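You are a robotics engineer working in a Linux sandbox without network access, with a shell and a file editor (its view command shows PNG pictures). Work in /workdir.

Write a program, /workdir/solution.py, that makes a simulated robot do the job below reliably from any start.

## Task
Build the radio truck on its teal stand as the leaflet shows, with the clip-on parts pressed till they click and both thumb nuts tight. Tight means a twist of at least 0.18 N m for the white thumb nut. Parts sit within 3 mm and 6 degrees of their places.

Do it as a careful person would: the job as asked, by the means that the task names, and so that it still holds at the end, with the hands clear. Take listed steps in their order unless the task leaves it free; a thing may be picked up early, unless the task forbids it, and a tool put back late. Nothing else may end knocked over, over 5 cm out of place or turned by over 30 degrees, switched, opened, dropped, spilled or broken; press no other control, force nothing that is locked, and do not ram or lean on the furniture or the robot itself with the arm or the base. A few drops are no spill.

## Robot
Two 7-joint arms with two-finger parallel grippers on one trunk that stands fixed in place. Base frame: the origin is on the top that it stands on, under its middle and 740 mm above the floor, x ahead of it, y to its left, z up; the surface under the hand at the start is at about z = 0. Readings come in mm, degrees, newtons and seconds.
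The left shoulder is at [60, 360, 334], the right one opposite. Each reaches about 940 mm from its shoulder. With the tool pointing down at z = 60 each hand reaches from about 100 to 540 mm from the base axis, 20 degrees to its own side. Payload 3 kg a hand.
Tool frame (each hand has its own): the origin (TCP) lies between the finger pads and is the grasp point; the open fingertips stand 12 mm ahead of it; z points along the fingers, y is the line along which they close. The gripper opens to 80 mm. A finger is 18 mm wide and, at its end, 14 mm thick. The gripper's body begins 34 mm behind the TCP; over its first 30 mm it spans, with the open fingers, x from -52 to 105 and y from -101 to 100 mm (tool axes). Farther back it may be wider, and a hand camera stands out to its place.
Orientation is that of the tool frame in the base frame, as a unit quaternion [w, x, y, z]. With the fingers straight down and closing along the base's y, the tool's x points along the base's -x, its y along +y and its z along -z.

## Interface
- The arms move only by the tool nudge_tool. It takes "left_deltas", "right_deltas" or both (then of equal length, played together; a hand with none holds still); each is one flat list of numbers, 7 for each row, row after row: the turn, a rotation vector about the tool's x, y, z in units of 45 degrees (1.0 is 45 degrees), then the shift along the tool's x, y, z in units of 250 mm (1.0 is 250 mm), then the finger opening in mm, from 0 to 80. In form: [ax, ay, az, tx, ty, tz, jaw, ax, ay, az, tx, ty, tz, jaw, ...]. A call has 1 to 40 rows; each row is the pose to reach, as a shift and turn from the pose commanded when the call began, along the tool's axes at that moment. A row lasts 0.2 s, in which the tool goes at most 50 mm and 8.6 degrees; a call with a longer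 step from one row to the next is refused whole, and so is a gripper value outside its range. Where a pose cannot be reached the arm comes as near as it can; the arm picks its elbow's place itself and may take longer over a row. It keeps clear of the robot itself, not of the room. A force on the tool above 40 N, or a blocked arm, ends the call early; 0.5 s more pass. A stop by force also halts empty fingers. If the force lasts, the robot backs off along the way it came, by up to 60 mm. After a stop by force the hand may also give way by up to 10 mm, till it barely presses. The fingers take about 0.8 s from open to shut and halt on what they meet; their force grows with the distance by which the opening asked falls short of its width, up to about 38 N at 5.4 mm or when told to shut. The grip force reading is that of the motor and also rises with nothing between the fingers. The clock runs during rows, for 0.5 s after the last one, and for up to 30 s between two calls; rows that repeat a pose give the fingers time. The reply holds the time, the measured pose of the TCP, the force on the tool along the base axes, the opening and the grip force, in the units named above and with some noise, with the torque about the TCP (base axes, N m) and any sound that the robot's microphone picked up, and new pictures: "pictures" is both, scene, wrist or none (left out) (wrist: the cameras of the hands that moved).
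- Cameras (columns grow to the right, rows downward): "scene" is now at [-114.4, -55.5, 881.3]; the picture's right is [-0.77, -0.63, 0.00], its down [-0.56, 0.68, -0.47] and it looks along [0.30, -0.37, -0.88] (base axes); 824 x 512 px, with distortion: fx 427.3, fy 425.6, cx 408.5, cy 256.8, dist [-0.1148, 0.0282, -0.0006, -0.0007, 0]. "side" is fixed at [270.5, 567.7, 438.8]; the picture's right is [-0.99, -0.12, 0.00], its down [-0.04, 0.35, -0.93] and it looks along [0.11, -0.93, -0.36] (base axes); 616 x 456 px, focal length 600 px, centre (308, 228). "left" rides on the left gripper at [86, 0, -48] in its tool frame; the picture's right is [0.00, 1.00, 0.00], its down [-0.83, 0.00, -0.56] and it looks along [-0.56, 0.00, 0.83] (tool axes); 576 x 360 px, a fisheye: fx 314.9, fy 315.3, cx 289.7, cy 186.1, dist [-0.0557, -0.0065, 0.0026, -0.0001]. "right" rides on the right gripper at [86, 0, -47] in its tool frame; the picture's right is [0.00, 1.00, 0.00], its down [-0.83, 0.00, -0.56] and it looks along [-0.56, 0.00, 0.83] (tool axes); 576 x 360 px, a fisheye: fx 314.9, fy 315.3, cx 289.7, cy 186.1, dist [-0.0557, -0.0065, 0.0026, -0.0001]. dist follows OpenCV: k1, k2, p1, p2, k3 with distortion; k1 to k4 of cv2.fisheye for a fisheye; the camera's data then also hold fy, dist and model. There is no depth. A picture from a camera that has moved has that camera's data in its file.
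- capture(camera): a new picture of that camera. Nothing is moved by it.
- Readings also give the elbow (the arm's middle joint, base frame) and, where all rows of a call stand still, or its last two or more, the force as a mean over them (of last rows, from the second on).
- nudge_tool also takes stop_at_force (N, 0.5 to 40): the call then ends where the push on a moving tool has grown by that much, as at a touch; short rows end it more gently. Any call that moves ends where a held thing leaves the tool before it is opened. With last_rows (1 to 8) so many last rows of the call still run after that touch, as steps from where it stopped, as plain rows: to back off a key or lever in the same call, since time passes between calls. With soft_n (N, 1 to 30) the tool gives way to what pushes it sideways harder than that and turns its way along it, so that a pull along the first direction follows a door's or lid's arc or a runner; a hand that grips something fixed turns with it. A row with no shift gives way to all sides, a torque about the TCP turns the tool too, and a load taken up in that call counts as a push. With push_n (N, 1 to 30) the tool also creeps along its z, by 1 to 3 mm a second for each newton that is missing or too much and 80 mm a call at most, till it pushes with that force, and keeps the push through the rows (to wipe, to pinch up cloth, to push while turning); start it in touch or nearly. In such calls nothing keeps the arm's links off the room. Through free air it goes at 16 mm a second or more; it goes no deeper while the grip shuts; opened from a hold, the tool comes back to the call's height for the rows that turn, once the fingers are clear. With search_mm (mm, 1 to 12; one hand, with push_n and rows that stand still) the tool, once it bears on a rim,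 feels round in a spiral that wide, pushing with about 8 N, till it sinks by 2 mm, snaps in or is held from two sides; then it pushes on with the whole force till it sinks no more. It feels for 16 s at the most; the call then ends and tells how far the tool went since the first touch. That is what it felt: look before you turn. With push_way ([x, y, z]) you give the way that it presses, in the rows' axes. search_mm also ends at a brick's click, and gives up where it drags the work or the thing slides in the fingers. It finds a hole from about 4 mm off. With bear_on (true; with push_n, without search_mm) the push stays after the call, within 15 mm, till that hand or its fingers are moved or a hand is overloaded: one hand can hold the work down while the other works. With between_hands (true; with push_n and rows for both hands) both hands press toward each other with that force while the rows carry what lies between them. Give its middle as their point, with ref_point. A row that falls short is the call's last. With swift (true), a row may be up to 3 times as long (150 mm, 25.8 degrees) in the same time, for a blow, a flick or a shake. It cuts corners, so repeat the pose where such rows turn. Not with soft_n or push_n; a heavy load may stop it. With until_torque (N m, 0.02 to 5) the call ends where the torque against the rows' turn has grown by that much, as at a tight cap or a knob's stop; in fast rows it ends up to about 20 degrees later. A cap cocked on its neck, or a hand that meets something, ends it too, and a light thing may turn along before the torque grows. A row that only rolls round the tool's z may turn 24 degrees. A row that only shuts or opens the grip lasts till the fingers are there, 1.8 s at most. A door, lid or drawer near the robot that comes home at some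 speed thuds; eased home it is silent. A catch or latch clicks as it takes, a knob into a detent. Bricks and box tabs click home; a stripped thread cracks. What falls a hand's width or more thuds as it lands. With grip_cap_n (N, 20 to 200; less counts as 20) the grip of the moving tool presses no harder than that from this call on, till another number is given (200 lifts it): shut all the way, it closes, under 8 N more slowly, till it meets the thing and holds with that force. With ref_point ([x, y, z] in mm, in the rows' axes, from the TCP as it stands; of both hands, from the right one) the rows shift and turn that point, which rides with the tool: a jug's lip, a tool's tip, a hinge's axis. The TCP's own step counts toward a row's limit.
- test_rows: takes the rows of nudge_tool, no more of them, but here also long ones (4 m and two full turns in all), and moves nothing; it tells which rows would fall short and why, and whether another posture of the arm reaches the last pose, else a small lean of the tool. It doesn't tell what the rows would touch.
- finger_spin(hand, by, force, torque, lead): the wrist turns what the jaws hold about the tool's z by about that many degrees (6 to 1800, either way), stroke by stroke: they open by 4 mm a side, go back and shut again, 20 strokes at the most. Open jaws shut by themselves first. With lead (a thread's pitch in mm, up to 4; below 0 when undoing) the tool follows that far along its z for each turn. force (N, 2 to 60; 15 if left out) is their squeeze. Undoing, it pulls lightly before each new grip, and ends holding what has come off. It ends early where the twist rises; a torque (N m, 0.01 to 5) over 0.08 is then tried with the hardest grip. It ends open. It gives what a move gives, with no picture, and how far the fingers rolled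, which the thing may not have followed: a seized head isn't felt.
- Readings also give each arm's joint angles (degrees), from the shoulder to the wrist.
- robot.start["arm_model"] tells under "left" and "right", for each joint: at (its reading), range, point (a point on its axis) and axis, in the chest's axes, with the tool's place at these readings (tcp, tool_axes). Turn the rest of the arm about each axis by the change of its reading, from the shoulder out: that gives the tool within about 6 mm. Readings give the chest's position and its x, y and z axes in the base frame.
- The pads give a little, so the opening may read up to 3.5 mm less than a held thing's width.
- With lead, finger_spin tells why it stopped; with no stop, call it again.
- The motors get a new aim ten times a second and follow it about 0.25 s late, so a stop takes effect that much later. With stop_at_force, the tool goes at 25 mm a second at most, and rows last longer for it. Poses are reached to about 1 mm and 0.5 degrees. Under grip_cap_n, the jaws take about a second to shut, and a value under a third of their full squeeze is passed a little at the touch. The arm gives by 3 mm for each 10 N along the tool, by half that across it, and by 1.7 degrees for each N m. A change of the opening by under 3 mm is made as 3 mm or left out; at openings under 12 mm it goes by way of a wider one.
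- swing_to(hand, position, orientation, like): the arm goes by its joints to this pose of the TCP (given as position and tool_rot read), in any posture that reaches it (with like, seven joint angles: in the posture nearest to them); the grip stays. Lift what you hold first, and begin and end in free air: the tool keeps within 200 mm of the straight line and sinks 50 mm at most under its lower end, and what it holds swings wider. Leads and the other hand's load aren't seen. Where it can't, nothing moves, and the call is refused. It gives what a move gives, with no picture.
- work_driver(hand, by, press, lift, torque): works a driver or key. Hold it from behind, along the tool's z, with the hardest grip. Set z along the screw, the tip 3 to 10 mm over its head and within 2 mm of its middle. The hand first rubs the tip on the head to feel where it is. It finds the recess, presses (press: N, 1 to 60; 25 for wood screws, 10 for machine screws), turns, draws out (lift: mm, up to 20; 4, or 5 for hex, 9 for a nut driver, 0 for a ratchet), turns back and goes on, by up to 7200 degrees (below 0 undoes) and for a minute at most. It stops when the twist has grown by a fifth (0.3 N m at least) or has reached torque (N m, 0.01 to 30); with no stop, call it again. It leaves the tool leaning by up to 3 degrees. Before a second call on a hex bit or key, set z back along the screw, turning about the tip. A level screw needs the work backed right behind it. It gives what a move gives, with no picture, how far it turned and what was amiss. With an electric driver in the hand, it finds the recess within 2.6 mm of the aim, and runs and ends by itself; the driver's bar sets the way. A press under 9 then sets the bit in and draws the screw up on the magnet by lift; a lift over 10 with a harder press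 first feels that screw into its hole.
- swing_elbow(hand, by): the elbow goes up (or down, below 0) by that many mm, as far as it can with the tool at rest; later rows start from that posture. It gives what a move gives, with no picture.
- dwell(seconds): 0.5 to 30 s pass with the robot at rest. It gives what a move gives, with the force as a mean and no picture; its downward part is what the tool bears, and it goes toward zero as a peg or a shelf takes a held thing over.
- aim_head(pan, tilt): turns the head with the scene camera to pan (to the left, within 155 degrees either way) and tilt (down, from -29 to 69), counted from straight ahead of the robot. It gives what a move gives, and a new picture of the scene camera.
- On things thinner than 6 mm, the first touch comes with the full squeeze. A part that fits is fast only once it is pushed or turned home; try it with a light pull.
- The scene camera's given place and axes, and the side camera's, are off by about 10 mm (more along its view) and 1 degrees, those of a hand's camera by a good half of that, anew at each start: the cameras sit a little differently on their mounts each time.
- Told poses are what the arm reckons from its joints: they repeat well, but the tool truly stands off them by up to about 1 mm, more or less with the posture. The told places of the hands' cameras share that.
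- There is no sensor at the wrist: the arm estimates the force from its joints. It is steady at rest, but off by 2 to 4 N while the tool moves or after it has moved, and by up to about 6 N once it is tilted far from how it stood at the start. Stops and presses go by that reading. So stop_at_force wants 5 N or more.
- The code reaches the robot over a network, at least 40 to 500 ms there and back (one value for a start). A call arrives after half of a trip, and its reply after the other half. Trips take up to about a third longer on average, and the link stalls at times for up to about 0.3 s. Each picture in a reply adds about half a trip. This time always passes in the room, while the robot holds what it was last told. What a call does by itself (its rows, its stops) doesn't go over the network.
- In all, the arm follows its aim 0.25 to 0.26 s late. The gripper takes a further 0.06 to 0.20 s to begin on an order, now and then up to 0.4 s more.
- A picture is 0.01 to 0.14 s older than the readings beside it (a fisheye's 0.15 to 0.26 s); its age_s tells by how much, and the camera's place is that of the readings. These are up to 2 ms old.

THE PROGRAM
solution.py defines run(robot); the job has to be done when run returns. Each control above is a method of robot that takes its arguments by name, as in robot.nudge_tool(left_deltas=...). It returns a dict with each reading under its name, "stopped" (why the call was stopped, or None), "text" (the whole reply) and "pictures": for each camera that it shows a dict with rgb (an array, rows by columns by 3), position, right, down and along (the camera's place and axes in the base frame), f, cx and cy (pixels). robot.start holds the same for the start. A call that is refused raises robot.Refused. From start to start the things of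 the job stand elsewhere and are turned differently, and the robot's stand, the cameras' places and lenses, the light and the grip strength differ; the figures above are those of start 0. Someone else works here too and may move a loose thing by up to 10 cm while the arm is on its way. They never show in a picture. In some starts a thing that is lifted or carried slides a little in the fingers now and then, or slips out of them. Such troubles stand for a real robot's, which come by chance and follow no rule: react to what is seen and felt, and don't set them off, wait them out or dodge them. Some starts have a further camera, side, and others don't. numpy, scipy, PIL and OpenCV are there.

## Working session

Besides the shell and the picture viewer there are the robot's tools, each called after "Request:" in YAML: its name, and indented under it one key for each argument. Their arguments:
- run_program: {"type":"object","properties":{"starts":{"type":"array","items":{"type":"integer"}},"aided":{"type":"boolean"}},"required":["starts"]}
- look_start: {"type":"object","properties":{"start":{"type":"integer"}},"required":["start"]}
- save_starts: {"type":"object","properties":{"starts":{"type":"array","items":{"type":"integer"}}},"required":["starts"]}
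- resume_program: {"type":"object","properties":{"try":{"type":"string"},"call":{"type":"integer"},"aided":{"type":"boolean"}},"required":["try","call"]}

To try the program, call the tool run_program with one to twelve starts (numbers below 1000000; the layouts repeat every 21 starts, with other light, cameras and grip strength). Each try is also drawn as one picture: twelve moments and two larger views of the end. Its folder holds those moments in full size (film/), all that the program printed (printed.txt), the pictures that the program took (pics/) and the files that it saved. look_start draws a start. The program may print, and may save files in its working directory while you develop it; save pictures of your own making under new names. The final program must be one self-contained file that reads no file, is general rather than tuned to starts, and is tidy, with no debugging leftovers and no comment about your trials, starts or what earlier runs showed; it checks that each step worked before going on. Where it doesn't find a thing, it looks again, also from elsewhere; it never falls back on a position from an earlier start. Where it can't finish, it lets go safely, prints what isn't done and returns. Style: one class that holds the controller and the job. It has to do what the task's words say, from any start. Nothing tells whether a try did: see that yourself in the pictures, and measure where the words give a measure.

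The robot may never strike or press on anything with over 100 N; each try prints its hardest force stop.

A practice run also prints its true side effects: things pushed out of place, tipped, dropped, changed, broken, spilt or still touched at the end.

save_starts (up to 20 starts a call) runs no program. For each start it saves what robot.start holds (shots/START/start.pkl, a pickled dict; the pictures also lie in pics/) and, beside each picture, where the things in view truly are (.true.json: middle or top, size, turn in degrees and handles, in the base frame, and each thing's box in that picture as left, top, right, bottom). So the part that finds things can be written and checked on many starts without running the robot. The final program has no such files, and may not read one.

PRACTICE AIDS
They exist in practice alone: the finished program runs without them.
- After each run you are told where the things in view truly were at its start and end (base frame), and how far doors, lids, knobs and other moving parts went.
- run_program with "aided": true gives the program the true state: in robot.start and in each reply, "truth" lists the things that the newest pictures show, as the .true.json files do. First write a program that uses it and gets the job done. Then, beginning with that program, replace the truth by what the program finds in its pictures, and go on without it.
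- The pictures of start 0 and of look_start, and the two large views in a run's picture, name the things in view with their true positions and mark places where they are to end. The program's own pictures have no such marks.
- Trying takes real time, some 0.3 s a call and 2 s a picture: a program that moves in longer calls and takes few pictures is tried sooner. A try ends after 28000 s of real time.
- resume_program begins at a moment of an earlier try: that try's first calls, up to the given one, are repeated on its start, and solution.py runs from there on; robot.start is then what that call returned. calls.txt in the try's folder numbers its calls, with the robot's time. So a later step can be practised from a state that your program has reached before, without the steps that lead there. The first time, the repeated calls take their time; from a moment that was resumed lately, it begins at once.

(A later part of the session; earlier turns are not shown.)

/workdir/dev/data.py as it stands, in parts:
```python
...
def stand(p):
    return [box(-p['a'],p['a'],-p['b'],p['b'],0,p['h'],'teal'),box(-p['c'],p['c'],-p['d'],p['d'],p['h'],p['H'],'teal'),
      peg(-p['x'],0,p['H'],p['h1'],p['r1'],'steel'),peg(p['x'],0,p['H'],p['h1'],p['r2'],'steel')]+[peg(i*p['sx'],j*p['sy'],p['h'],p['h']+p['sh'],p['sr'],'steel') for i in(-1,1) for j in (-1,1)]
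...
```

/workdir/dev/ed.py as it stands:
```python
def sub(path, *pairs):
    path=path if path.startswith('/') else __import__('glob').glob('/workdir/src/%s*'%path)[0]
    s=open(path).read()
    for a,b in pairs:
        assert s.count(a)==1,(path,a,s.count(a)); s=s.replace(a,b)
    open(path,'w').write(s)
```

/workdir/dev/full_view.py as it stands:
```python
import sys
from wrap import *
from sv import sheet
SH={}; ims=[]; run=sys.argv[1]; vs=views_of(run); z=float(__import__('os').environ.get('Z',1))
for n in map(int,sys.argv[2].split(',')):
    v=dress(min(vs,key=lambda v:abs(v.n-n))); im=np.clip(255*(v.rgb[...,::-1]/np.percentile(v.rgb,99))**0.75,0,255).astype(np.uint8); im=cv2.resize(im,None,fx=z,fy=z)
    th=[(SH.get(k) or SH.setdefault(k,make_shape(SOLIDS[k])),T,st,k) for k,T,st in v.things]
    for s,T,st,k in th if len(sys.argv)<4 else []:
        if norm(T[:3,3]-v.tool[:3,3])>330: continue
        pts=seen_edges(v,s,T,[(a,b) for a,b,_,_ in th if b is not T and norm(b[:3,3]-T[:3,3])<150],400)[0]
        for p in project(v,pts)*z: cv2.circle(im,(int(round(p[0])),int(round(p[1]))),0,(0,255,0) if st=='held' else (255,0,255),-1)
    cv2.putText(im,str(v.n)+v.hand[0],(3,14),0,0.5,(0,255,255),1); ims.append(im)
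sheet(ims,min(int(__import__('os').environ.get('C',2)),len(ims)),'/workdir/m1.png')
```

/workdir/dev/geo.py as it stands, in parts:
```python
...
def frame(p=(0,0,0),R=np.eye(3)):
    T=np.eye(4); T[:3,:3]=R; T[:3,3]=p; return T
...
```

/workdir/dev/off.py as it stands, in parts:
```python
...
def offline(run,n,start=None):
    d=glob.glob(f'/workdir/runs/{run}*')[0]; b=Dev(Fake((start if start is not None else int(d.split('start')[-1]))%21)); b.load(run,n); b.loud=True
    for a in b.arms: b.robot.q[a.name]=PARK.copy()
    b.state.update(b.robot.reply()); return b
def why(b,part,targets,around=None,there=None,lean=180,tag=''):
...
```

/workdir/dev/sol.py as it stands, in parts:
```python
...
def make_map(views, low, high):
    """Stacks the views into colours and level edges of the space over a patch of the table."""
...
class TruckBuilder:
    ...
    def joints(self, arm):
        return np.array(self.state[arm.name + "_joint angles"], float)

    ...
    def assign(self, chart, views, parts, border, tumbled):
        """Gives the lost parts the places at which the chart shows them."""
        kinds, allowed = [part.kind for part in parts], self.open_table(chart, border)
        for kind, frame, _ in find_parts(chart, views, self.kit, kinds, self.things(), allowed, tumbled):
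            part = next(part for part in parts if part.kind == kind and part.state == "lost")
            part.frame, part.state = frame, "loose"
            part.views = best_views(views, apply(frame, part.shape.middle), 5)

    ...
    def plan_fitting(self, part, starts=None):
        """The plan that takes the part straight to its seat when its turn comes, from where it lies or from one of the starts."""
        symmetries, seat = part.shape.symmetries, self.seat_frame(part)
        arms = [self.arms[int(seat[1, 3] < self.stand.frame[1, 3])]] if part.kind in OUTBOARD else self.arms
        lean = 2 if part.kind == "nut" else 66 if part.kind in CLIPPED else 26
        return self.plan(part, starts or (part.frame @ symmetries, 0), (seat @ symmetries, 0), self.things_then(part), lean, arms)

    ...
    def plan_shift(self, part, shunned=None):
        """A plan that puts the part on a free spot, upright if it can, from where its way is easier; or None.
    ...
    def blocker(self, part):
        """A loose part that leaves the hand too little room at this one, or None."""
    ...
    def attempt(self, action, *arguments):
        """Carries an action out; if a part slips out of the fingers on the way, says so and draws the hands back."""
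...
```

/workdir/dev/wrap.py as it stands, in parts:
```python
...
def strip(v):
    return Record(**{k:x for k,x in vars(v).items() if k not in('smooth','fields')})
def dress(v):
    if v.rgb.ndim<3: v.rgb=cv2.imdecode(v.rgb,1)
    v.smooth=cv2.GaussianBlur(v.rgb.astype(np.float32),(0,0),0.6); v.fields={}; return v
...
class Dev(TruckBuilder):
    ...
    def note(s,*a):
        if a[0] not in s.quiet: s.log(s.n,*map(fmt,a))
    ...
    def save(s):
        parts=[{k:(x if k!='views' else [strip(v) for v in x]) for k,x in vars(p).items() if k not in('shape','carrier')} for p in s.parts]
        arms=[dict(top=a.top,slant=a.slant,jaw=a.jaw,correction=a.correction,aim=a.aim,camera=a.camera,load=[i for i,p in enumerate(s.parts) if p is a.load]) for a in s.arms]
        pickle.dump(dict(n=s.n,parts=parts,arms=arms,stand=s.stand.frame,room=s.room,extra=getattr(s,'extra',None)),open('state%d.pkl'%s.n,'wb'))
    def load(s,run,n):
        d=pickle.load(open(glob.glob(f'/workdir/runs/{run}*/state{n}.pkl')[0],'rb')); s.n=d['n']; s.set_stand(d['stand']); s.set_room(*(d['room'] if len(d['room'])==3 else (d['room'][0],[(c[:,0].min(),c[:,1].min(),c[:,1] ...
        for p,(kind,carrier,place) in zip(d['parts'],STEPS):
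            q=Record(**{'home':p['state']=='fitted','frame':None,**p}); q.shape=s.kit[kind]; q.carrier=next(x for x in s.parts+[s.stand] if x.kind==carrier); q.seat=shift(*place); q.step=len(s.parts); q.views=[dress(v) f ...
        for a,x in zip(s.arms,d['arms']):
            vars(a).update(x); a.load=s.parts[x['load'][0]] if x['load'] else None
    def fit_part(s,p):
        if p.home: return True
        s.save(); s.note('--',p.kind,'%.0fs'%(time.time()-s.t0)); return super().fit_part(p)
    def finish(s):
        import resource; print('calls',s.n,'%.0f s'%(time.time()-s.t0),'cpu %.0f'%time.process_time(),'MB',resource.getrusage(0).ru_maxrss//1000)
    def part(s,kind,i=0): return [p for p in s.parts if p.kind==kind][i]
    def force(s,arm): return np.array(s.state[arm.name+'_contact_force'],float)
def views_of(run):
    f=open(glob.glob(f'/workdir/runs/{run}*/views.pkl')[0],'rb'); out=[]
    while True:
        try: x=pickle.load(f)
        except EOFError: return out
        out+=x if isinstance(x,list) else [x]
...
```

```bash
cd /workdir/dev; python3 - <<'E'
from ed import sub
sub('/workdir/dev/wrap.py',
("x if k!='views' else [strip(v) for v in x]","x if k!='views' else [v.n for v in x]"),
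("extra=getattr(s,'extra',None))","extra=getattr(s,'extra',None),parents=getattr(s,'parents',[]),failures=[(a.name,g) for a,g in s.failures],joints=[s.joints(a) for a in s.arms])"),
("s.extra=d['extra']\n","s.extra=d['extra']; s.parents=d.get('parents',[])+[(run,n)]; s.saved=d\n        pool={v.n:v for r,m in s.parents for v in views_of(r) if v.n<=m}; get=lambda v:(v if hasattr(v,'smooth') else dress(v)) if not isinstance(v,int) else get(pool[v])\n        s.failures=[(s.arms[a=='right'],g) for a,g in d.get('failures',[])]\n"),
("q.views=[dress(v) for v in p.get('views',[])]","q.views=[get(v) for v in p.get('views',[])]"),
("        s.save(); s.note('--',p.kind,'%.0fs'%(time.time()-s.t0)); return super().fit_part(p)\n","        s.note('--',p.kind,'%.0fs'%(time.time()-s.t0)); return super().fit_part(p)\n    def attempt(s,*a):\n        s.save(); return super().attempt(*a)\n"),
("    f=open(glob.glob(f'/workdir/runs/{run}*/views.pkl')[0],'rb'); out=[]","    f=glob.glob(f'/workdir/runs/{run}*/views.pkl'); out=[]\n    if not f: return out\n    f=open(f[0],'rb')"))
E
export OMP_NUM_THREADS=1; cat > /tmp/t1.py <<'E'
import sys; sys.path.insert(0,'/workdir/dev')
from off import *
b=offline('052_start2',519); vs=[dress(v) for v in views_of('052_start2') if 564<v.n<=593]
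p=b.part('roll bar'); p.state='lost'
print([(t['name'],t['centre'],t['yaw'],t['tilt']) for t in vs[-1].truth if t['name'] in('roll bar','exhaust stack')], [(q.kind,q.frame[:3,3].round()) for q in b.parts if q.state=='loose'])
x,y=b.stand.frame[:2,3]
b.assign(make_map(vs,(300,-100),(600,250)),vs,[p],b.border+220,True); print(p.state,p.frame.round(2))
pickle.dump(p.frame,open('/tmp/rb.pkl','wb'))
t=time.time(); print(b.plan_fitting(p),time.time()-t); pl=b.plan_shift(p); print(pl and (pl.cost,pl.after),time.time()-t); print(b.blocker(p))
why(b,p,p.frame[None])
E
python3 /tmp/t1.py; python3 full_view.py 052_start2 575,593
```

```text
[('roll bar', [460.0, 107.0, 6.0], -10.0, 97), ('exhaust stack', [276.0, -9.0, 7.0], 168.0, 90)] [('seat', array([ 334., -238.,    0.])), ('exhaust', array([272., -30.,   7.])), ('aerial', array([362., 210.,  -0.])), ('cab', array([ 235., -279.,    0.])), ('beacon', array([402.,  30.,  -0.])), ('beacon', array([121., 184.,  -1.]))]
loose [[ -0.11   0.16  -0.98 488.69]
 [  0.02   0.99   0.16 102.76]
 [  0.99  -0.    -0.11   9.09]
 [  0.     0.     0.     1.  ]]
None 0.13881134986877441
(np.float64(0.9234800261097722), np.float64(3.754220257942908)) 3.989680528640747
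namespace(home=False, frame=array([[  1.  ,  -0.01,  -0.  , 362.48],
       [  0.01,   1.  ,  -0.  , 210.17],
       [  0.  ,   0.  ,   1.  ,  -0.18],
       [  0.  ,   0.  ,   0.  ,   1.  ]]), kind='aerial', seat=array([[ 1. ,  0. ,  0. , 53.2],
       [ 0. ,  1. ,  0. , 16. ],
       [ 0. ,  0. ,  1. , 31.3],
       [ 0. ,  0. ,  0. ,  1. ]]), step=15, state='loose', views=[namespace(rgb=array([[[0, 0, 0],
        [4, 5, 4],
        [5, 4, 6],
        ...,
        [1, 0, 1],
        [1, 0, 0],
        [0, 2, 0]],

       [[4, 5, 6],
        [1, 1, 1],
        [0, 1, 2],
        ...,
        [0, 0, 0],
        [0, 0, 0],
        [0, 0, 0]],

       [[1, 0, 0],
        [0, 1, 0],
        [0, 0, 0],
        ...,
        [0, 0, 0],
        [1, 0, 0],
        [0, 0, 1]],

       ...,

       [[0, 2, 2],
        [0, 0, 1],
        [1, 0, 1],
        ...,
        [0, 0, 0],
        [1, 0, 0],
        [0, 0, 0]],

       [[1, 2, 2],
        [4, 2, 3],
        [1, 0, 0],
        ...,
        [0, 0, 2],
        [1, 0, 2],
        [0, 0, 0]],

       [[0, 0, 0],
        [3, 0, 2],
        [1, 0, 0],
        ...,
        [2, 4, 4],
        [1, 4, 3],
        [0, 0, 0]]], shape=(360, 576, 3), dtype=uint8), grey=array([105.  , 101.67,  90.28], dtype=float32), told=array([[ -0.89,   0.45,   0.11, 340.8 ],
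       [  0.46,   0.86,   0.21, 203.9 ],
       [  0.  ,   0.24,  -0.97, 329.8 ],
       [  0.  ,   0.  ,   0.  ,   1.  ]]), frame=array([[ -0.89,   0.45,   0.11, 340.99],
       [  0.46,   0.86,   0.21, 201.93],
       [  0.  ,   0.24,  -0.97, 314.74],
       [  0.  ,   0.  ,   0.  ,   1.  ]]), blockers=[(namespace(planes=array([[  -1.,   -0.,   -0.,  -80.],
       [   0.,   -1.,    0.,  -34.],
       [  -0.,   -0.,   -1.,   70.],
       ...,
       [  -0.,   -0.,   -1.,   -0.],
       [  -0.,    1.,    0., -455.],
       [   1.,   -0.,   -0.,  -60.]], shape=(294, 4)), first=array([  0,   6,  36,  42,  72, 102, 132, 162, 192, 198, 228, 258, 288]), corners=array([[ -80.,  -34.,   70.],
       [ -80.,  -34.,  115.],
       [ -80.,   34.,   70.],
       ...,
       [  60.,  455.,  140.],
       [-100.,  265.,   70.],
       [-100.,  455.,   70.]], shape=(536, 3)), colours=array(['', '', '', '', '', '', '', '', '', '', '', '', ''], dtype='<U1'), middle=array([-44.99,   0.  , 490.  ]), radius=np.float64(676.8661535224235)), array([[1., 0., 0., 0.],
       [0., 1., 0., 0.],
       [0., 0., 1., 0.],
       [0., 0., 0., 1.]])), (namespace(planes=array([[  -1.  ,    0.  ,   -0.  ,  -10.5 ],
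       [  -0.  ,   -1.  ,    0.  ,  -55.45],
       [   0.  ,    0.  ,   -1.  ,   -7.5 ],
       [   0.  ,    0.  ,    1.  ,  -13.5 ],
       [  -0.  ,    1.  ,   -0.  ,   38.45],
       [   1.  ,    0.  ,    0.  ,  -10.5 ],
       [  -1.  ,    0.  ,   -0.  ,  -12.5 ],
       [  -0.99,    0.  ,    0.12,   -9.85],
       [  -0.71,    0.71,    0.  ,   20.38],
       [  -0.  ,   -1.  ,    0.  ,  -67.45],
       [   0.  ,   -0.82,    0.58,  -42.69],
       [   0.  ,    0.  ,   -1.  ,  -37.5 ],
       [  -0.  ,   -0.  ,    1.  ,    3.5 ],
       [  -0.  ,    1.  ,   -0.07,   37.96],
       [   0.  ,    1.  ,   -0.  ,   38.45],
       [   0.71,    0.71,    0.  ,   20.38],
       [   0.99,    0.  ,    0.12,   -9.85],
       [   1.  ,    0.  ,    0.  ,  -12.5 ],
       [  -1.  ,   -0.  ,   -0.  ,  -10.5 ],
       [   0.  ,   -1.  ,    0.  ,   38.45],
       [  -0.  ,   -0.  ,   -1.  ,   -7.5 ],
       [  -0.  ,   -0.  ,    1.  ,  -13.5 ],
       [   0.  ,    1.  ,   -0.  ,  -55.45],
       [   1.  ,   -0.  ,   -0.  ,  -10.5 ],
       [  -1.  ,   -0.  ,   -0.  ,  -12.5 ],
       [  -0.99,   -0.  ,    0.12,   -9.85],
       [  -0.71,   -0.71,    0.  ,   20.38],
       [  -0.  ,   -1.  ,    0.  ,   38.45],
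       [   0.  ,   -1.  ,   -0.07,   37.96],
       [  -0.  ,   -0.  ,   -1.  ,  -37.5 ],
       [   0.  ,    0.  ,    1.  ,    3.5 ],
       [  -0.  ,    0.82,    0.58,  -42.69],
       [   0.  ,    1.  ,   -0.  ,  -67.45],
       [   0.71,   -0.71,   -0.  ,   20.38],
       [   0.99,   -0.  ,    0.12,   -9.85],
       [   1.  ,   -0.  ,   -0.  ,  -12.5 ],
       [  -1.  ,    0.  ,    0.  ,  -33.5 ],
       [  -0.91,   -0.  ,    0.41,   -5.34],
       [   0.  ,   -1.  ,   -0.  , -104.5 ],
       [   0.  ,    0.  ,   -1.  , -111.5 ],
       [   0.  ,    0.  ,    1.  ,   31.5 ],
       [   0.  ,    1.  ,    0.  , -104.5 ],
       [   0.91,    0.  ,    0.41,   -5.34],
       [   1.  ,   -0.  ,   -0.  ,  -33.5 ]]), first=array([ 0,  6, 18, 24, 36]), corners=array([[  -9.  ,  -39.95,   -6.  ],
       [  -9.  ,  -39.95,   12.  ],
       [  -9.  ,  -53.95,   -6.  ],
       [  -9.  ,  -53.95,   12.  ],
       [   9.  ,  -39.95,   -6.  ],
       [   9.  ,  -39.95,   12.  ],
       [   9.  ,  -53.95,   -6.  ],
       [   9.  ,  -53.95,   12.  ],
       [  -9.  ,  -39.95,   -6.  ],
       [  -9.  ,  -39.95,   -5.  ],
       [  -9.  ,  -53.95,   -6.  ],
       [  -9.  ,  -53.95,   -5.  ],
       [   9.  ,  -39.95,   -6.  ],
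       [   9.  ,  -39.95,   -5.  ],
       [   9.  ,  -53.95,   -6.  ],
       [   9.  ,  -53.95,   -5.  ],
       [ -11.  ,  -41.95,  -36.  ],
       [ -11.  ,  -41.95,  -22.  ],
       [ -11.  ,  -65.95,  -36.  ],
       [ -11.  ,  -65.95,  -22.  ],
       [  11.  ,  -41.95,  -36.  ],
       [  11.  ,  -41.95,  -22.  ],
       [  11.  ,  -65.95,  -36.  ],
       [  11.  ,  -65.95,  -22.  ],
       [  -9.  ,   39.95,   -6.  ],
       [  -9.  ,   39.95,   12.  ],
       [  -9.  ,   53.95,   -6.  ],
       [  -9.  ,   53.95,   12.  ],
       [   9.  ,   39.95,   -6.  ],
       [   9.  ,   39.95,   12.  ],
       [   9.  ,   53.95,   -6.  ],
       [   9.  ,   53.95,   12.  ],
       [  -9.  ,   39.95,   -6.  ],
       [  -9.  ,   39.95,   -5.  ],
       [  -9.  ,   53.95,   -6.  ],
       [  -9.  ,   53.95,   -5.  ],
       [   9.  ,   39.95,   -6.  ],
       [   9.  ,   39.95,   -5.  ],
       [   9.  ,   53.95,   -6.  ],
       [   9.  ,   53.95,   -5.  ],
       [ -11.  ,   41.95,  -36.  ],
       [ -11.  ,   41.95,  -22.  ],
       [ -11.  ,   65.95,  -36.  ],
       [ -11.  ,   65.95,  -22.  ],
       [  11.  ,   41.95,  -36.  ],
       [  11.  ,   41.95,  -22.  ],
       [  11.  ,   65.95,  -36.  ],
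       [  11.  ,   65.95,  -22.  ],
       [ -19.  , -103.  ,  -33.  ],
       [ -19.  ,  103.  ,  -33.  ],
       [  19.  , -103.  ,  -33.  ],
       [  19.  ,  103.  ,  -33.  ],
       [  32.  , -103.  ,  -62.  ],
       [  32.  ,  103.  ,  -62.  ],
       [  32.  , -103.  , -110.  ],
       [  32.  ,  103.  , -110.  ],
       [ -32.  , -103.  , -110.  ],
       [ -32.  ,  103.  , -110.  ],
       [ -32.  , -103.  ,  -62.  ],
       [ -32.  ,  103.  ,  -62.  ]]), colours=array(['finger', 'finger', 'finger', 'finger', 'palm'], dtype='<U6'), middle=array([  0.,   0., -49.]), radius=np.float64(123.9112585683803)), array([[ -0.43,  -0.89,  -0.16, 370.7 ],
       [ -0.83,   0.46,  -0.3 , 260.8 ],
       [  0.34,   0.  ,  -0.94, 255.9 ],
       [  0.  ,   0.  ,   0.  ,   1.  ]])), (namespace(planes=array([[  -1.  ,    0.  ,   -0.  ,  -10.5 ],
       [  -0.  ,   -1.  ,    0.  ,  -55.45],
       [   0.  ,    0.  ,   -1.  ,   -7.5 ],
       [   0.  ,    0.  ,    1.  ,  -13.5 ],
       [  -0.  ,    1.  ,   -0.  ,   38.45],
       [   1.  ,    0.  ,    0.  ,  -10.5 ],
       [  -1.  ,    0.  ,   -0.  ,  -12.5 ],
       [  -0.99,    0.  ,    0.12,   -9.85],
       [  -0.71,    0.71,    0.  ,   20.38],
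       [  -0.  ,   -1.  ,    0.  ,  -67.45],
       [   0.  ,   -0.82,    0.58,  -42.69],
       [   0.  ,    0.  ,   -1.  ,  -37.5 ],
       [  -0.  ,   -0.  ,    1.  ,    3.5 ],
       [  -0.  ,    1.  ,   -0.07,   37.96],
       [   0.  ,    1.  ,   -0.  ,   38.45],
       [   0.71,    0.71,    0.  ,   20.38],
       [   0.99,    0.  ,    0.12,   -9.85],
       [   1.  ,    0.  ,    0.  ,  -12.5 ],
       [  -1.  ,   -0.  ,   -0.  ,  -10.5 ],
       [   0.  ,   -1.  ,    0.  ,   38.45],
       [  -0.  ,   -0.  ,   -1.  ,   -7.5 ],
       [  -0.  ,   -0.  ,    1.  ,  -13.5 ],
       [   0.  ,    1.  ,   -0.  ,  -55.45],
       [   1.  ,   -0.  ,   -0.  ,  -10.5 ],
       [  -1.  ,   -0.  ,   -0.  ,  -12.5 ],
       [  -0.99,   -0.  ,    0.12,   -9.85],
       [  -0.71,   -0.71,    0.  ,   20.38],
       [  -0.  ,   -1.  ,    0.  ,   38.45],
       [   0.  ,   -1.  ,   -0.07,   37.96],
       [  -0.  ,   -0.  ,   -1.  ,  -37.5 ],
       [   0.  ,    0.  ,    1.  ,    3.5 ],
       [  -0.  ,    0.82,    0.58,  -42.69],
       [   0.  ,    1.  ,   -0.  ,  -67.45],
       [   0.71,   -0.71,   -0.  ,   20.38],
       [   0.99,   -0.  ,    0.12,   -9.85],
       [   1.  ,   -0.  ,   -0.  ,  -12.5 ],
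       [  -1.  ,    0.  ,    0.  ,  -33.5 ],
       [  -0.91,   -0.  ,    0.41,   -5.34],
       [   0.  ,   -1.  ,   -0.  , -104.5 ],
       [   0.  ,    0.  ,   -1.  , -111.5 ],
       [   0.  ,    0.  ,    1.  ,   31.5 ],
       [   0.  ,    1.  ,    0.  , -104.5 ],
       [   0.91,    0.  ,    0.41,   -5.34],
       [   1.  ,   -0.  ,   -0.  ,  -33.5 ],
       [  -1.  ,   -0.  ,   -0.  ,  -54.5 ],
       [   0.  ,   -1.  ,    0.  ,  -17.5 ],
       [  -0.  ,   -0.  ,   -1.  ,  -84.5 ],
       [  -0.  ,   -0.  ,    1.  ,   39.5 ],
       [   0.  ,    1.  ,   -0.  ,  -17.5 ],
       [   1.  ,   -0.  ,   -0.  ,   26.5 ],
       [  -1.  ,   -0.  ,   -0.  ,  -53.39],
       [  -0.97,   -0.22,   -0.  ,  -53.39],
       [  -0.97,    0.22,   -0.  ,  -53.39],
       [  -0.9 ,   -0.43,    0.  ,  -53.39],
       [  -0.9 ,    0.43,    0.  ,  -53.39],
       [  -0.78,   -0.62,   -0.  ,  -53.39],
       [  -0.78,    0.62,    0.  ,  -53.39],
       [  -0.62,   -0.78,    0.  ,  -53.39],
       [  -0.62,    0.78,   -0.  ,  -53.39],
       [  -0.43,   -0.9 ,    0.  ,  -53.39],
       [  -0.43,    0.9 ,    0.  ,  -53.39],
       [  -0.22,   -0.97,    0.  ,  -53.39],
       [  -0.22,    0.97,    0.  ,  -53.39],
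       [   0.  ,   -1.  ,   -0.  ,  -53.39],
       [   0.  ,    0.  ,   -1.  , -261.5 ],
       [  -0.  ,   -0.  ,    1.  ,   98.5 ],
       [   0.  ,    1.  ,    0.  ,  -53.39],
       [   0.22,   -0.97,    0.  ,  -53.39],
       [   0.22,    0.97,    0.  ,  -53.39],
       [   0.43,   -0.9 ,   -0.  ,  -53.39],
       [   0.43,    0.9 ,   -0.  ,  -53.39],
       [   0.62,   -0.78,    0.  ,  -53.39],
       [   0.62,    0.78,    0.  ,  -53.39],
       [   0.78,   -0.62,   -0.  ,  -53.39],
       [   0.78,    0.62,   -0.  ,  -53.39],
       [   0.9 ,   -0.43,    0.  ,  -53.39],
       [   0.9 ,    0.43,    0.  ,  -53.39],
       [   0.97,   -0.22,    0.  ,  -53.39],
       [   0.97,    0.22,   -0.  ,  -53.39],
       [   1.  ,    0.  ,   -0.  ,  -53.39],
       [  -0.71,    0.  ,   -0.71,    3.45],
       [  -0.69,   -0.  ,    0.72,   93.81],
       [  -0.  ,   -1.  ,    0.  ,  -18.5 ],
       [   0.  ,    1.  ,   -0.  ,  -18.5 ],
       [   0.69,    0.  ,   -0.72, -126.5 ],
       [   0.71,    0.  ,    0.71,  -35.44],
       [  -0.92,   -0.  ,   -0.4 ,  -13.33],
       [  -0.4 ,   -0.  ,    0.92,   85.92],
       [  -0.39,   -0.22,    0.89,   83.5 ],
       [  -0.39,    0.22,    0.89,   83.5 ],
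       [  -0.36,   -0.43,    0.82,   76.37],
       [  -0.36,    0.43,    0.82,   76.37],
       [  -0.31,   -0.62,    0.72,   64.89],
       [  -0.31,    0.62,    0.72,   64.89],
       [  -0.25,   -0.78,    0.57,   49.62],
       [  -0.25,    0.78,    0.57,   49.62],
       [  -0.17,   -0.9 ,    0.4 ,   31.35],
       [  -0.17,    0.9 ,    0.4 ,   31.35],
       [  -0.09,   -0.97,    0.2 ,   10.97],
       [  -0.09,    0.97,    0.2 ,   10.97],
       [  -0.  ,   -1.  ,    0.  ,  -10.48],
       [  -0.  ,    1.  ,   -0.  ,  -10.48],
       [   0.09,   -0.97,   -0.2 ,  -31.93],
       [   0.09,    0.97,   -0.2 ,  -31.93],
       [   0.17,   -0.9 ,   -0.4 ,  -52.31],
       [   0.17,    0.9 ,   -0.4 ,  -52.31],
       [   0.25,   -0.78,   -0.57,  -70.59],
       [   0.25,    0.78,   -0.57,  -70.59],
       [   0.31,   -0.62,   -0.72,  -85.85],
       [   0.31,    0.62,   -0.72,  -85.85],
       [   0.36,   -0.43,   -0.82,  -97.34],
       [   0.36,    0.43,   -0.82,  -97.34],
       [   0.39,   -0.22,   -0.89, -104.47],
       [   0.39,    0.22,   -0.89, -104.47],
       [   0.4 ,    0.  ,   -0.92, -106.88],
       [   0.92,   -0.  ,    0.4 ,  -44.3 ]]), first=array([ 0,  6, 18, 24, 36, 44, 50, 80, 86]), corners=array([[  -9.  ,  -39.95,   -6.  ],
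       [  -9.  ,  -39.95,   12.  ],
       [  -9.  ,  -53.95,   -6.  ],
       [  -9.  ,  -53.95,   12.  ],
       [   9.  ,  -39.95,   -6.  ],
       [   9.  ,  -39.95,   12.  ],
       [   9.  ,  -53.95,   -6.  ],
       [   9.  ,  -53.95,   12.  ],
       [  -9.  ,  -39.95,   -6.  ],
       [  -9.  ,  -39.95,   -5.  ],
       [  -9.  ,  -53.95,   -6.  ],
       [  -9.  ,  -53.95,   -5.  ],
       [   9.  ,  -39.95,   -6.  ],
       [   9.  ,  -39.95,   -5.  ],
       [   9.  ,  -53.95,   -6.  ],
       [   9.  ,  -53.95,   -5.  ],
       [ -11.  ,  -41.95,  -36.  ],
       [ -11.  ,  -41.95,  -22.  ],
       [ -11.  ,  -65.95,  -36.  ],
       [ -11.  ,  -65.95,  -22.  ],
       [  11.  ,  -41.95,  -36.  ],
       [  11.  ,  -41.95,  -22.  ],
       [  11.  ,  -65.95,  -36.  ],
       [  11.  ,  -65.95,  -22.  ],
       [  -9.  ,   39.95,   -6.  ],
       [  -9.  ,   39.95,   12.  ],
       [  -9.  ,   53.95,   -6.  ],
       [  -9.  ,   53.95,   12.  ],
       [   9.  ,   39.95,   -6.  ],
       [   9.  ,   39.95,   12.  ],
       [   9.  ,   53.95,   -6.  ],
       [   9.  ,   53.95,   12.  ],
       [  -9.  ,   39.95,   -6.  ],
       [  -9.  ,   39.95,   -5.  ],
       [  -9.  ,   53.95,   -6.  ],
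       [  -9.  ,   53.95,   -5.  ],
       [   9.  ,   39.95,   -6.  ],
       [   9.  ,   39.95,   -5.  ],
       [   9.  ,   53.95,   -6.  ],
       [   9.  ,   53.95,   -5.  ],
       [ -11.  ,   41.95,  -36.  ],
       [ -11.  ,   41.95,  -22.  ],
       [ -11.  ,   65.95,  -36.  ],
       [ -11.  ,   65.95,  -22.  ],
       [  11.  ,   41.95,  -36.  ],
       [  11.  ,   41.95,  -22.  ],
       [  11.  ,   65.95,  -36.  ],
       [  11.  ,   65.95,  -22.  ],
       [ -19.  , -103.  ,  -33.  ],
       [ -19.  ,  103.  ,  -33.  ],
       [  19.  , -103.  ,  -33.  ],
       [  19.  ,  103.  ,  -33.  ],
       [  32.  , -103.  ,  -62.  ],
       [  32.  ,  103.  ,  -62.  ],
       [  32.  , -103.  , -110.  ],
       [  32.  ,  103.  , -110.  ],
       [ -32.  , -103.  , -110.  ],
       [ -32.  ,  103.  , -110.  ],
< truncated lines 361-5126 >
...  -0.  ,  12.81],
       [  0.92,  -0.38,   0.  ,  18.23],
       [  0.92,   0.38,   0.  ,  18.23],
       [  1.  ,  -0.  ,  -0.  ,  20.13],
       [ -1.  ,  -0.  ,  -0.  ,  22.12],
       [ -0.92,  -0.38,  -0.  ,  20.22],
       [ -0.92,   0.38,  -0.  ,  20.22],
       [ -0.71,  -0.71,   0.  ,  14.8 ],
       [ -0.71,   0.71,  -0.  ,  14.8 ],
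       [ -0.38,  -0.92,   0.  ,   6.69],
       [ -0.38,   0.92,  -0.  ,   6.69],
       [  0.  ,  -1.  ,   0.  ,  -2.88],
       [  0.  ,   0.  ,  -1.  ,  33.  ],
       [ -0.  ,  -0.  ,   1.  , -39.8 ],
       [  0.  ,   1.  ,   0.  ,  -2.88],
       [  0.38,  -0.92,  -0.  , -12.45],
       [  0.38,   0.92,   0.  , -12.45],
       [  0.71,  -0.71,   0.  , -20.56],
       [  0.71,   0.71,   0.  , -20.56],
       [  0.92,  -0.38,   0.  , -25.98],
       [  0.92,   0.38,  -0.  , -25.98],
       [  1.  ,  -0.  ,  -0.  , -27.88],
       [ -1.  ,  -0.  ,  -0.  , -55.68],
       [ -0.92,  -0.38,  -0.  , -64.28],
       [ -0.92,   0.38,   0.  , -39.02],
       [ -0.71,  -0.71,   0.  , -63.49],
       [ -0.71,   0.71,   0.  , -16.82],
       [ -0.38,  -0.92,  -0.  , -53.45],
       [ -0.38,   0.92,  -0.  ,   7.52],
       [ -0.  ,  -1.  ,  -0.  , -35.68],
       [  0.  ,   0.  ,  -1.  ,   5.6 ],
       [ -0.  ,  -0.  ,   1.  ,  -6.6 ],
       [  0.  ,   1.  ,   0.  ,  30.32],
       [  0.38,  -0.92,  -0.  , -12.89],
       [  0.38,   0.92,   0.  ,  48.09],
       [  0.71,  -0.71,   0.  ,  11.46],
       [  0.71,   0.71,   0.  ,  58.13],
       [  0.92,  -0.38,  -0.  ,  33.65],
       [  0.92,   0.38,  -0.  ,  58.91],
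       [  1.  ,  -0.  ,  -0.  ,  50.32],
       [ -1.  ,  -0.  ,  -0.  , -55.68],
       [ -0.92,  -0.38,  -0.  , -39.02],
       [ -0.92,   0.38,   0.  , -64.28],
       [ -0.71,  -0.71,   0.  , -16.82],
       [ -0.71,   0.71,   0.  , -63.49],
       [ -0.38,  -0.92,  -0.  ,   7.52],
       [ -0.38,   0.92,  -0.  , -53.45],
       [ -0.  ,  -1.  ,  -0.  ,  30.32],
       [  0.  ,   0.  ,  -1.  ,   5.6 ],
       [ -0.  ,  -0.  ,   1.  ,  -6.6 ],
       [  0.  ,   1.  ,   0.  , -35.68],
       [  0.38,  -0.92,  -0.  ,  48.09],
       [  0.38,   0.92,   0.  , -12.89],
       [  0.71,  -0.71,   0.  ,  58.13],
       [  0.71,   0.71,   0.  ,  11.46],
       [  0.92,  -0.38,  -0.  ,  58.91],
       [  0.92,   0.38,  -0.  ,  33.65],
       [  1.  ,  -0.  ,  -0.  ,  50.32],
       [ -1.  ,   0.  ,  -0.  ,  50.32],
       [ -0.92,  -0.38,  -0.  ,  33.65],
       [ -0.92,   0.38,  -0.  ,  58.91],
       [ -0.71,  -0.71,   0.  ,  11.46],
       [ -0.71,   0.71,  -0.  ,  58.13],
       [ -0.38,  -0.92,  -0.  , -12.89],
       [ -0.38,   0.92,  -0.  ,  48.09],
       [ -0.  ,  -1.  ,  -0.  , -35.68],
       [  0.  ,   0.  ,  -1.  ,   5.6 ],
       [ -0.  ,  -0.  ,   1.  ,  -6.6 ],
       [  0.  ,   1.  ,   0.  ,  30.32],
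       [  0.38,  -0.92,  -0.  , -53.45],
       [  0.38,   0.92,   0.  ,   7.52],
       [  0.71,  -0.71,   0.  , -63.49],
       [  0.71,   0.71,   0.  , -16.82],
       [  0.92,  -0.38,  -0.  , -64.28],
       [  0.92,   0.38,  -0.  , -39.02],
       [  1.  ,  -0.  ,  -0.  , -55.68],
       [ -1.  ,   0.  ,  -0.  ,  50.32],
       [ -0.92,  -0.38,  -0.  ,  58.91],
       [ -0.92,   0.38,  -0.  ,  33.65],
       [ -0.71,  -0.71,   0.  ,  58.13],
       [ -0.71,   0.71,  -0.  ,  11.46],
       [ -0.38,  -0.92,  -0.  ,  48.09],
       [ -0.38,   0.92,  -0.  , -12.89],
       [ -0.  ,  -1.  ,  -0.  ,  30.32],
       [  0.  ,   0.  ,  -1.  ,   5.6 ],
       [ -0.  ,  -0.  ,   1.  ,  -6.6 ],
       [  0.  ,   1.  ,   0.  , -35.68],
       [  0.38,  -0.92,  -0.  ,   7.52],
       [  0.38,   0.92,   0.  , -53.45],
       [  0.71,  -0.71,   0.  , -16.82],
       [  0.71,   0.71,   0.  , -63.49],
       [  0.92,  -0.38,  -0.  , -39.02],
       [  0.92,   0.38,  -0.  , -64.28],
       [  1.  ,  -0.  ,  -0.  , -55.68]]), first=array([  0,   6,  12,  30,  48,  66,  84, 102]), corners=array([[-59.7 , -39.8 ,   0.  ],
       [-59.7 , -39.8 ,   5.6 ],
       [-59.7 ,  39.8 ,   0.  ],
       [-59.7 ,  39.8 ,   5.6 ],
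       [ 59.7 , -39.8 ,   0.  ],
       [ 59.7 , -39.8 ,   5.6 ],
       [ 59.7 ,  39.8 ,   0.  ],
       [ 59.7 ,  39.8 ,   5.6 ],
       [-41.7 , -18.8 ,   5.6 ],
       [-41.7 , -18.8 ,  33.  ],
       [-41.7 ,  18.8 ,   5.6 ],
       [-41.7 ,  18.8 ,  33.  ],
       [ 41.7 , -18.8 ,   5.6 ],
       [ 41.7 , -18.8 ,  33.  ],
       [ 41.7 ,  18.8 ,   5.6 ],
       [ 41.7 ,  18.8 ,  33.  ],
       [-25.97,   4.87,  33.  ],
       [-27.76,   4.13,  33.  ],
       [-29.13,   2.76,  33.  ],
       [-29.87,   0.97,  33.  ],
       [-29.87,  -0.97,  33.  ],
       [-29.13,  -2.76,  33.  ],
       [-27.76,  -4.13,  33.  ],
       [-25.97,  -4.87,  33.  ],
       [-24.03,  -4.87,  33.  ],
       [-22.24,  -4.13,  33.  ],
       [-20.87,  -2.76,  33.  ],
       [-20.13,  -0.97,  33.  ],
       [-20.13,   0.97,  33.  ],
       [-20.87,   2.76,  33.  ],
       [-22.24,   4.13,  33.  ],
       [-24.03,   4.87,  33.  ],
       [-25.97,   4.87,  39.8 ],
       [-27.76,   4.13,  39.8 ],
       [-29.13,   2.76,  39.8 ],
       [-29.87,   0.97,  39.8 ],
       [-29.87,  -0.97,  39.8 ],
       [-29.13,  -2.76,  39.8 ],
       [-27.76,  -4.13,  39.8 ],
       [-25.97,  -4.87,  39.8 ],
       [-24.03,  -4.87,  39.8 ],
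       [-22.24,  -4.13,  39.8 ],
       [-20.87,  -2.76,  39.8 ],
       [-20.13,  -0.97,  39.8 ],
       [-20.13,   0.97,  39.8 ],
       [-20.87,   2.76,  39.8 ],
       [-22.24,   4.13,  39.8 ],
       [-24.03,   4.87,  39.8 ],
       [ 24.43,   2.88,  33.  ],
       [ 23.37,   2.44,  33.  ],
       [ 22.56,   1.63,  33.  ],
       [ 22.12,   0.57,  33.  ],
       [ 22.12,  -0.57,  33.  ],
       [ 22.56,  -1.63,  33.  ],
       [ 23.37,  -2.44,  33.  ],
       [ 24.43,  -2.88,  33.  ],
       [ 25.57,  -2.88,  33.  ],
       [ 26.63,  -2.44,  33.  ],
       [ 27.44,  -1.63,  33.  ],
       [ 27.88,  -0.57,  33.  ],
       [ 27.88,   0.57,  33.  ],
       [ 27.44,   1.63,  33.  ],
       [ 26.63,   2.44,  33.  ],
       [ 25.57,   2.88,  33.  ],
       [ 24.43,   2.88,  39.8 ],
       [ 23.37,   2.44,  39.8 ],
       [ 22.56,   1.63,  39.8 ],
       [ 22.12,   0.57,  39.8 ],
       [ 22.12,  -0.57,  39.8 ],
       [ 22.56,  -1.63,  39.8 ],
       [ 23.37,  -2.44,  39.8 ],
       [ 24.43,  -2.88,  39.8 ],
       [ 25.57,  -2.88,  39.8 ],
       [ 26.63,  -2.44,  39.8 ],
       [ 27.44,  -1.63,  39.8 ],
       [ 27.88,  -0.57,  39.8 ],
       [ 27.88,   0.57,  39.8 ],
       [ 27.44,   1.63,  39.8 ],
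       [ 26.63,   2.44,  39.8 ],
       [ 25.57,   2.88,  39.8 ],
       [-53.53, -30.32,   5.6 ],
       [-54.52, -30.73,   5.6 ],
       [-55.27, -31.48,   5.6 ],
       [-55.68, -32.47,   5.6 ],
       [-55.68, -33.53,   5.6 ],
       [-55.27, -34.52,   5.6 ],
       [-54.52, -35.27,   5.6 ],
       [-53.53, -35.68,   5.6 ],
       [-52.47, -35.68,   5.6 ],
       [-51.48, -35.27,   5.6 ],
       [-50.73, -34.52,   5.6 ],
       [-50.32, -33.53,   5.6 ],
       [-50.32, -32.47,   5.6 ],
       [-50.73, -31.48,   5.6 ],
       [-51.48, -30.73,   5.6 ],
       [-52.47, -30.32,   5.6 ],
       [-53.53, -30.32,   6.6 ],
       [-54.52, -30.73,   6.6 ],
       [-55.27, -31.48,   6.6 ],
       [-55.68, -32.47,   6.6 ],
       [-55.68, -33.53,   6.6 ],
       [-55.27, -34.52,   6.6 ],
       [-54.52, -35.27,   6.6 ],
       [-53.53, -35.68,   6.6 ],
       [-52.47, -35.68,   6.6 ],
       [-51.48, -35.27,   6.6 ],
       [-50.73, -34.52,   6.6 ],
       [-50.32, -33.53,   6.6 ],
       [-50.32, -32.47,   6.6 ],
       [-50.73, -31.48,   6.6 ],
       [-51.48, -30.73,   6.6 ],
       [-52.47, -30.32,   6.6 ],
       [-53.53,  35.68,   5.6 ],
       [-54.52,  35.27,   5.6 ],
       [-55.27,  34.52,   5.6 ],
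       [-55.68,  33.53,   5.6 ],
       [-55.68,  32.47,   5.6 ],
       [-55.27,  31.48,   5.6 ],
       [-54.52,  30.73,   5.6 ],
       [-53.53,  30.32,   5.6 ],
       [-52.47,  30.32,   5.6 ],
       [-51.48,  30.73,   5.6 ],
       [-50.73,  31.48,   5.6 ],
       [-50.32,  32.47,   5.6 ],
       [-50.32,  33.53,   5.6 ],
       [-50.73,  34.52,   5.6 ],
       [-51.48,  35.27,   5.6 ],
       [-52.47,  35.68,   5.6 ],
       [-53.53,  35.68,   6.6 ],
       [-54.52,  35.27,   6.6 ],
       [-55.27,  34.52,   6.6 ],
       [-55.68,  33.53,   6.6 ],
       [-55.68,  32.47,   6.6 ],
       [-55.27,  31.48,   6.6 ],
       [-54.52,  30.73,   6.6 ],
       [-53.53,  30.32,   6.6 ],
       [-52.47,  30.32,   6.6 ],
       [-51.48,  30.73,   6.6 ],
       [-50.73,  31.48,   6.6 ],
       [-50.32,  32.47,   6.6 ],
       [-50.32,  33.53,   6.6 ],
       [-50.73,  34.52,   6.6 ],
       [-51.48,  35.27,   6.6 ],
       [-52.47,  35.68,   6.6 ],
       [ 52.47, -30.32,   5.6 ],
       [ 51.48, -30.73,   5.6 ],
       [ 50.73, -31.48,   5.6 ],
       [ 50.32, -32.47,   5.6 ],
       [ 50.32, -33.53,   5.6 ],
       [ 50.73, -34.52,   5.6 ],
       [ 51.48, -35.27,   5.6 ],
       [ 52.47, -35.68,   5.6 ],
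       [ 53.53, -35.68,   5.6 ],
       [ 54.52, -35.27,   5.6 ],
       [ 55.27, -34.52,   5.6 ],
       [ 55.68, -33.53,   5.6 ],
       [ 55.68, -32.47,   5.6 ],
       [ 55.27, -31.48,   5.6 ],
       [ 54.52, -30.73,   5.6 ],
       [ 53.53, -30.32,   5.6 ],
       [ 52.47, -30.32,   6.6 ],
       [ 51.48, -30.73,   6.6 ],
       [ 50.73, -31.48,   6.6 ],
       [ 50.32, -32.47,   6.6 ],
       [ 50.32, -33.53,   6.6 ],
       [ 50.73, -34.52,   6.6 ],
       [ 51.48, -35.27,   6.6 ],
       [ 52.47, -35.68,   6.6 ],
       [ 53.53, -35.68,   6.6 ],
       [ 54.52, -35.27,   6.6 ],
       [ 55.27, -34.52,   6.6 ],
       [ 55.68, -33.53,   6.6 ],
       [ 55.68, -32.47,   6.6 ],
       [ 55.27, -31.48,   6.6 ],
       [ 54.52, -30.73,   6.6 ],
       [ 53.53, -30.32,   6.6 ],
       [ 52.47,  35.68,   5.6 ],
       [ 51.48,  35.27,   5.6 ],
       [ 50.73,  34.52,   5.6 ],
       [ 50.32,  33.53,   5.6 ],
       [ 50.32,  32.47,   5.6 ],
       [ 50.73,  31.48,   5.6 ],
       [ 51.48,  30.73,   5.6 ],
       [ 52.47,  30.32,   5.6 ],
       [ 53.53,  30.32,   5.6 ],
       [ 54.52,  30.73,   5.6 ],
       [ 55.27,  31.48,   5.6 ],
       [ 55.68,  32.47,   5.6 ],
       [ 55.68,  33.53,   5.6 ],
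       [ 55.27,  34.52,   5.6 ],
       [ 54.52,  35.27,   5.6 ],
       [ 53.53,  35.68,   5.6 ],
       [ 52.47,  35.68,   6.6 ],
       [ 51.48,  35.27,   6.6 ],
       [ 50.73,  34.52,   6.6 ],
       [ 50.32,  33.53,   6.6 ],
       [ 50.32,  32.47,   6.6 ],
       [ 50.73,  31.48,   6.6 ],
       [ 51.48,  30.73,   6.6 ],
       [ 52.47,  30.32,   6.6 ],
       [ 53.53,  30.32,   6.6 ],
       [ 54.52,  30.73,   6.6 ],
       [ 55.27,  31.48,   6.6 ],
       [ 55.68,  32.47,   6.6 ],
       [ 55.68,  33.53,   6.6 ],
       [ 55.27,  34.52,   6.6 ],
       [ 54.52,  35.27,   6.6 ],
       [ 53.53,  35.68,   6.6 ]]), colours=array(['teal', 'teal', 'metal', 'metal', 'metal', 'metal', 'metal', 'metal'], dtype='<U5'), middle=array([ 0. ,  0. , 19.9]), radius=np.float64(74.45898199680144), edges=array([[-59.7 ,  39.05,   0.  ],
       [-59.7 ,  37.55,   0.  ],
       [-59.7 ,  36.05,   0.  ],
       ...,
       [ 54.9 ,  34.9 ,   6.6 ],
       [ 55.48,  34.03,   6.6 ],
       [ 55.27,  34.52,   6.1 ]], shape=(1360, 3)), tangents=array([[ 0.  , -1.  ,  0.  ],
       [ 0.  , -1.  ,  0.  ],
       [ 0.  , -1.  ,  0.  ],
       ...,
       [-0.71,  0.71,  0.  ],
       [ 0.38, -0.92,  0.  ],
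       [ 0.  ,  0.  , -1.  ]], shape=(1360, 3)), left=array([[-0.  , -0.  , -1.  ],
       [-0.  , -0.  , -1.  ],
       [-0.  , -0.  , -1.  ],
       ...,
       [-0.  , -0.  ,  1.  ],
       [-0.  , -0.  ,  1.  ],
       [ 0.92,  0.38, -0.  ]], shape=(1360, 3)), right=array([[-1.  , -0.  , -0.  ],
       [-1.  , -0.  , -0.  ],
       [-1.  , -0.  , -0.  ],
       ...,
       [ 0.71,  0.71,  0.  ],
       [ 0.92,  0.38, -0.  ],
       [ 0.71,  0.71,  0.  ]], shape=(1360, 3)), sharp=array([ True,  True,  True, ...,  True,  True, False], shape=(1360,)), skin=array([[-59.7 , -39.8 ,   0.  ],
       [-59.7 , -39.8 ,   1.26],
       [-59.7 , -39.8 ,   5.6 ],
       ...,
       [ 59.7 ,  39.8 ,   1.21],
       [ 59.7 ,  39.8 ,   3.73],
       [ 59.7 ,  39.8 ,   5.6 ]], shape=(5103, 3)), symmetries=array([[[1., 0., 0., 0.],
        [0., 1., 0., 0.],
        [0., 0., 1., 0.],
        [0., 0., 0., 1.]]]), spots=array([[ 27.88,   0.29,  38.1 ],
       [-29.13,  -2.76,  39.8 ],
       [ 27.55,   1.37,  38.1 ],
       ...,
       [-14.5 ,  -0.82,   5.6 ],
       [ 14.92,  16.58,   0.  ],
       [ 41.7 ,   1.57,  30.72]], shape=(500, 3)), paints=array([ 2,  2,  2,  2,  2,  2,  2,  2,  2,  2,  2,  2,  2,  2,  2,  2,  2,  2,  2,  2,  2,  2,  2,  2,  2,  2,  2,  2,  2,  2,  2,  2,  2,  2,  2,  2,  2,  2,  2,  2,  2,  2,  2,  2,  2,  2,  2,  2,
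        2,  2,  2,  2,  2,  2,  2,  2,  2,  2,  2,  2,  2,  2,  2,  2,  2,  2,  2,  2,  2,  2,  2,  2,  2,  2,  2,  2,  2,  2,  2,  2, 11, 11, 11, 11, 11, 11, 11, 11, 11, 11, 11, 11, 11, 11, 11, 11,
       11, 11, 11, 11, 11, 11, 11, 11, 11, 11, 11, 11, 11, 11, 11, 11, 11, 11, 11, 11, 11, 11, 11, 11, 11, 11, 11, 11, 11, 11, 11, 11, 11, 11, 11, 11, 11, 11, 11, 11, 11, 11, 11, 11, 11, 11, 11, 11,
       11, 11, 11, 11, 11, 11, 11, 11, 11, 11, 11, 11, 11, 11, 11, 11, 11, 11, 11, 11, 11, 11, 11, 11, 11, 11, 11, 11, 11, 11, 11, 11, 11, 11, 11, 11, 11, 11, 11, 11, 11, 11, 11, 11, 11, 11, 11, 11,
       11, 11, 11, 11, 11, 11, 11, 11, 11, 11, 11, 11, 11, 11, 11, 11, 11, 11, 11, 11, 11, 11, 11, 11, 11, 11, 11, 11, 11, 11, 11, 11, 11, 11, 11, 11, 11, 11, 11, 11, 11, 11, 11, 11, 11, 11, 11, 11,
       11, 11, 11, 11, 11, 11, 11, 11, 11, 11, 11, 11, 11, 11, 11, 11, 11, 11, 11, 11, 11, 11, 11, 11, 11, 11, 11, 11, 11, 11, 11, 11, 11, 11, 11, 11, 11, 11, 11, 11, 11, 11, 11, 11, 11, 11, 11, 11,
       11, 11, 11, 11, 11, 11, 11, 11, 11, 11, 11, 11, 11, 11, 11, 11, 11, 11, 11, 11, 11, 11, 11, 11, 11, 11, 11, 11, 11, 11, 11, 11, 11, 11, 11, 11, 11, 11, 11, 11, 11, 11, 11, 11, 11, 11, 11, 11,
       11, 11, 11, 11, 11, 11, 11, 11, 11, 11, 11, 11, 11, 11, 11, 11, 11, 11, 11, 11, 11, 11, 11, 11, 11, 11, 11, 11, 11, 11, 11, 11, 11, 11, 11, 11, 11, 11, 11, 11, 11, 11, 11, 11, 11, 11, 11, 11,
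       11, 11, 11, 11, 11, 11, 11, 11, 11, 11, 11, 11, 11, 11, 11, 11, 11, 11, 11, 11, 11, 11, 11, 11, 11, 11, 11, 11, 11, 11, 11, 11, 11, 11, 11, 11, 11, 11, 11, 11, 11, 11, 11, 11, 11, 11, 11, 11,
       11, 11, 11, 11, 11, 11, 11, 11, 11, 11, 11, 11, 11, 11, 11, 11, 11, 11, 11, 11, 11, 11, 11, 11, 11, 11, 11, 11, 11, 11, 11, 11, 11, 11, 11, 11, 11, 11, 11, 11, 11, 11, 11, 11, 11, 11, 11, 11,
       11, 11, 11, 11, 11, 11, 11, 11, 11, 11, 11, 11, 11, 11, 11, 11, 11, 11, 11, 11]), centre=array([-0.06, -0.  , 13.42]), templates=[]), frame=array([[  0.  ,   1.  ,   0.  , 325.54],
       [ -1.  ,   0.  ,   0.  ,  -0.26],
       [  0.  ,   0.  ,   1.  ,  -0.68],
       [  0.  ,   0.  ,   0.  ,   1.  ]]), state='fitted'))))
 roll bar [489. 103.   9.] n 522 take 30 leave 30 all 30  left pick 19 place 19 right pick 19 place 19/workdir/dev/sol.py:775: RuntimeWarning: overflow encountered in multiply
  return cv2.distanceTransform(1 - mask, cv2.DIST_L2, 3) * CELL <= margin
```

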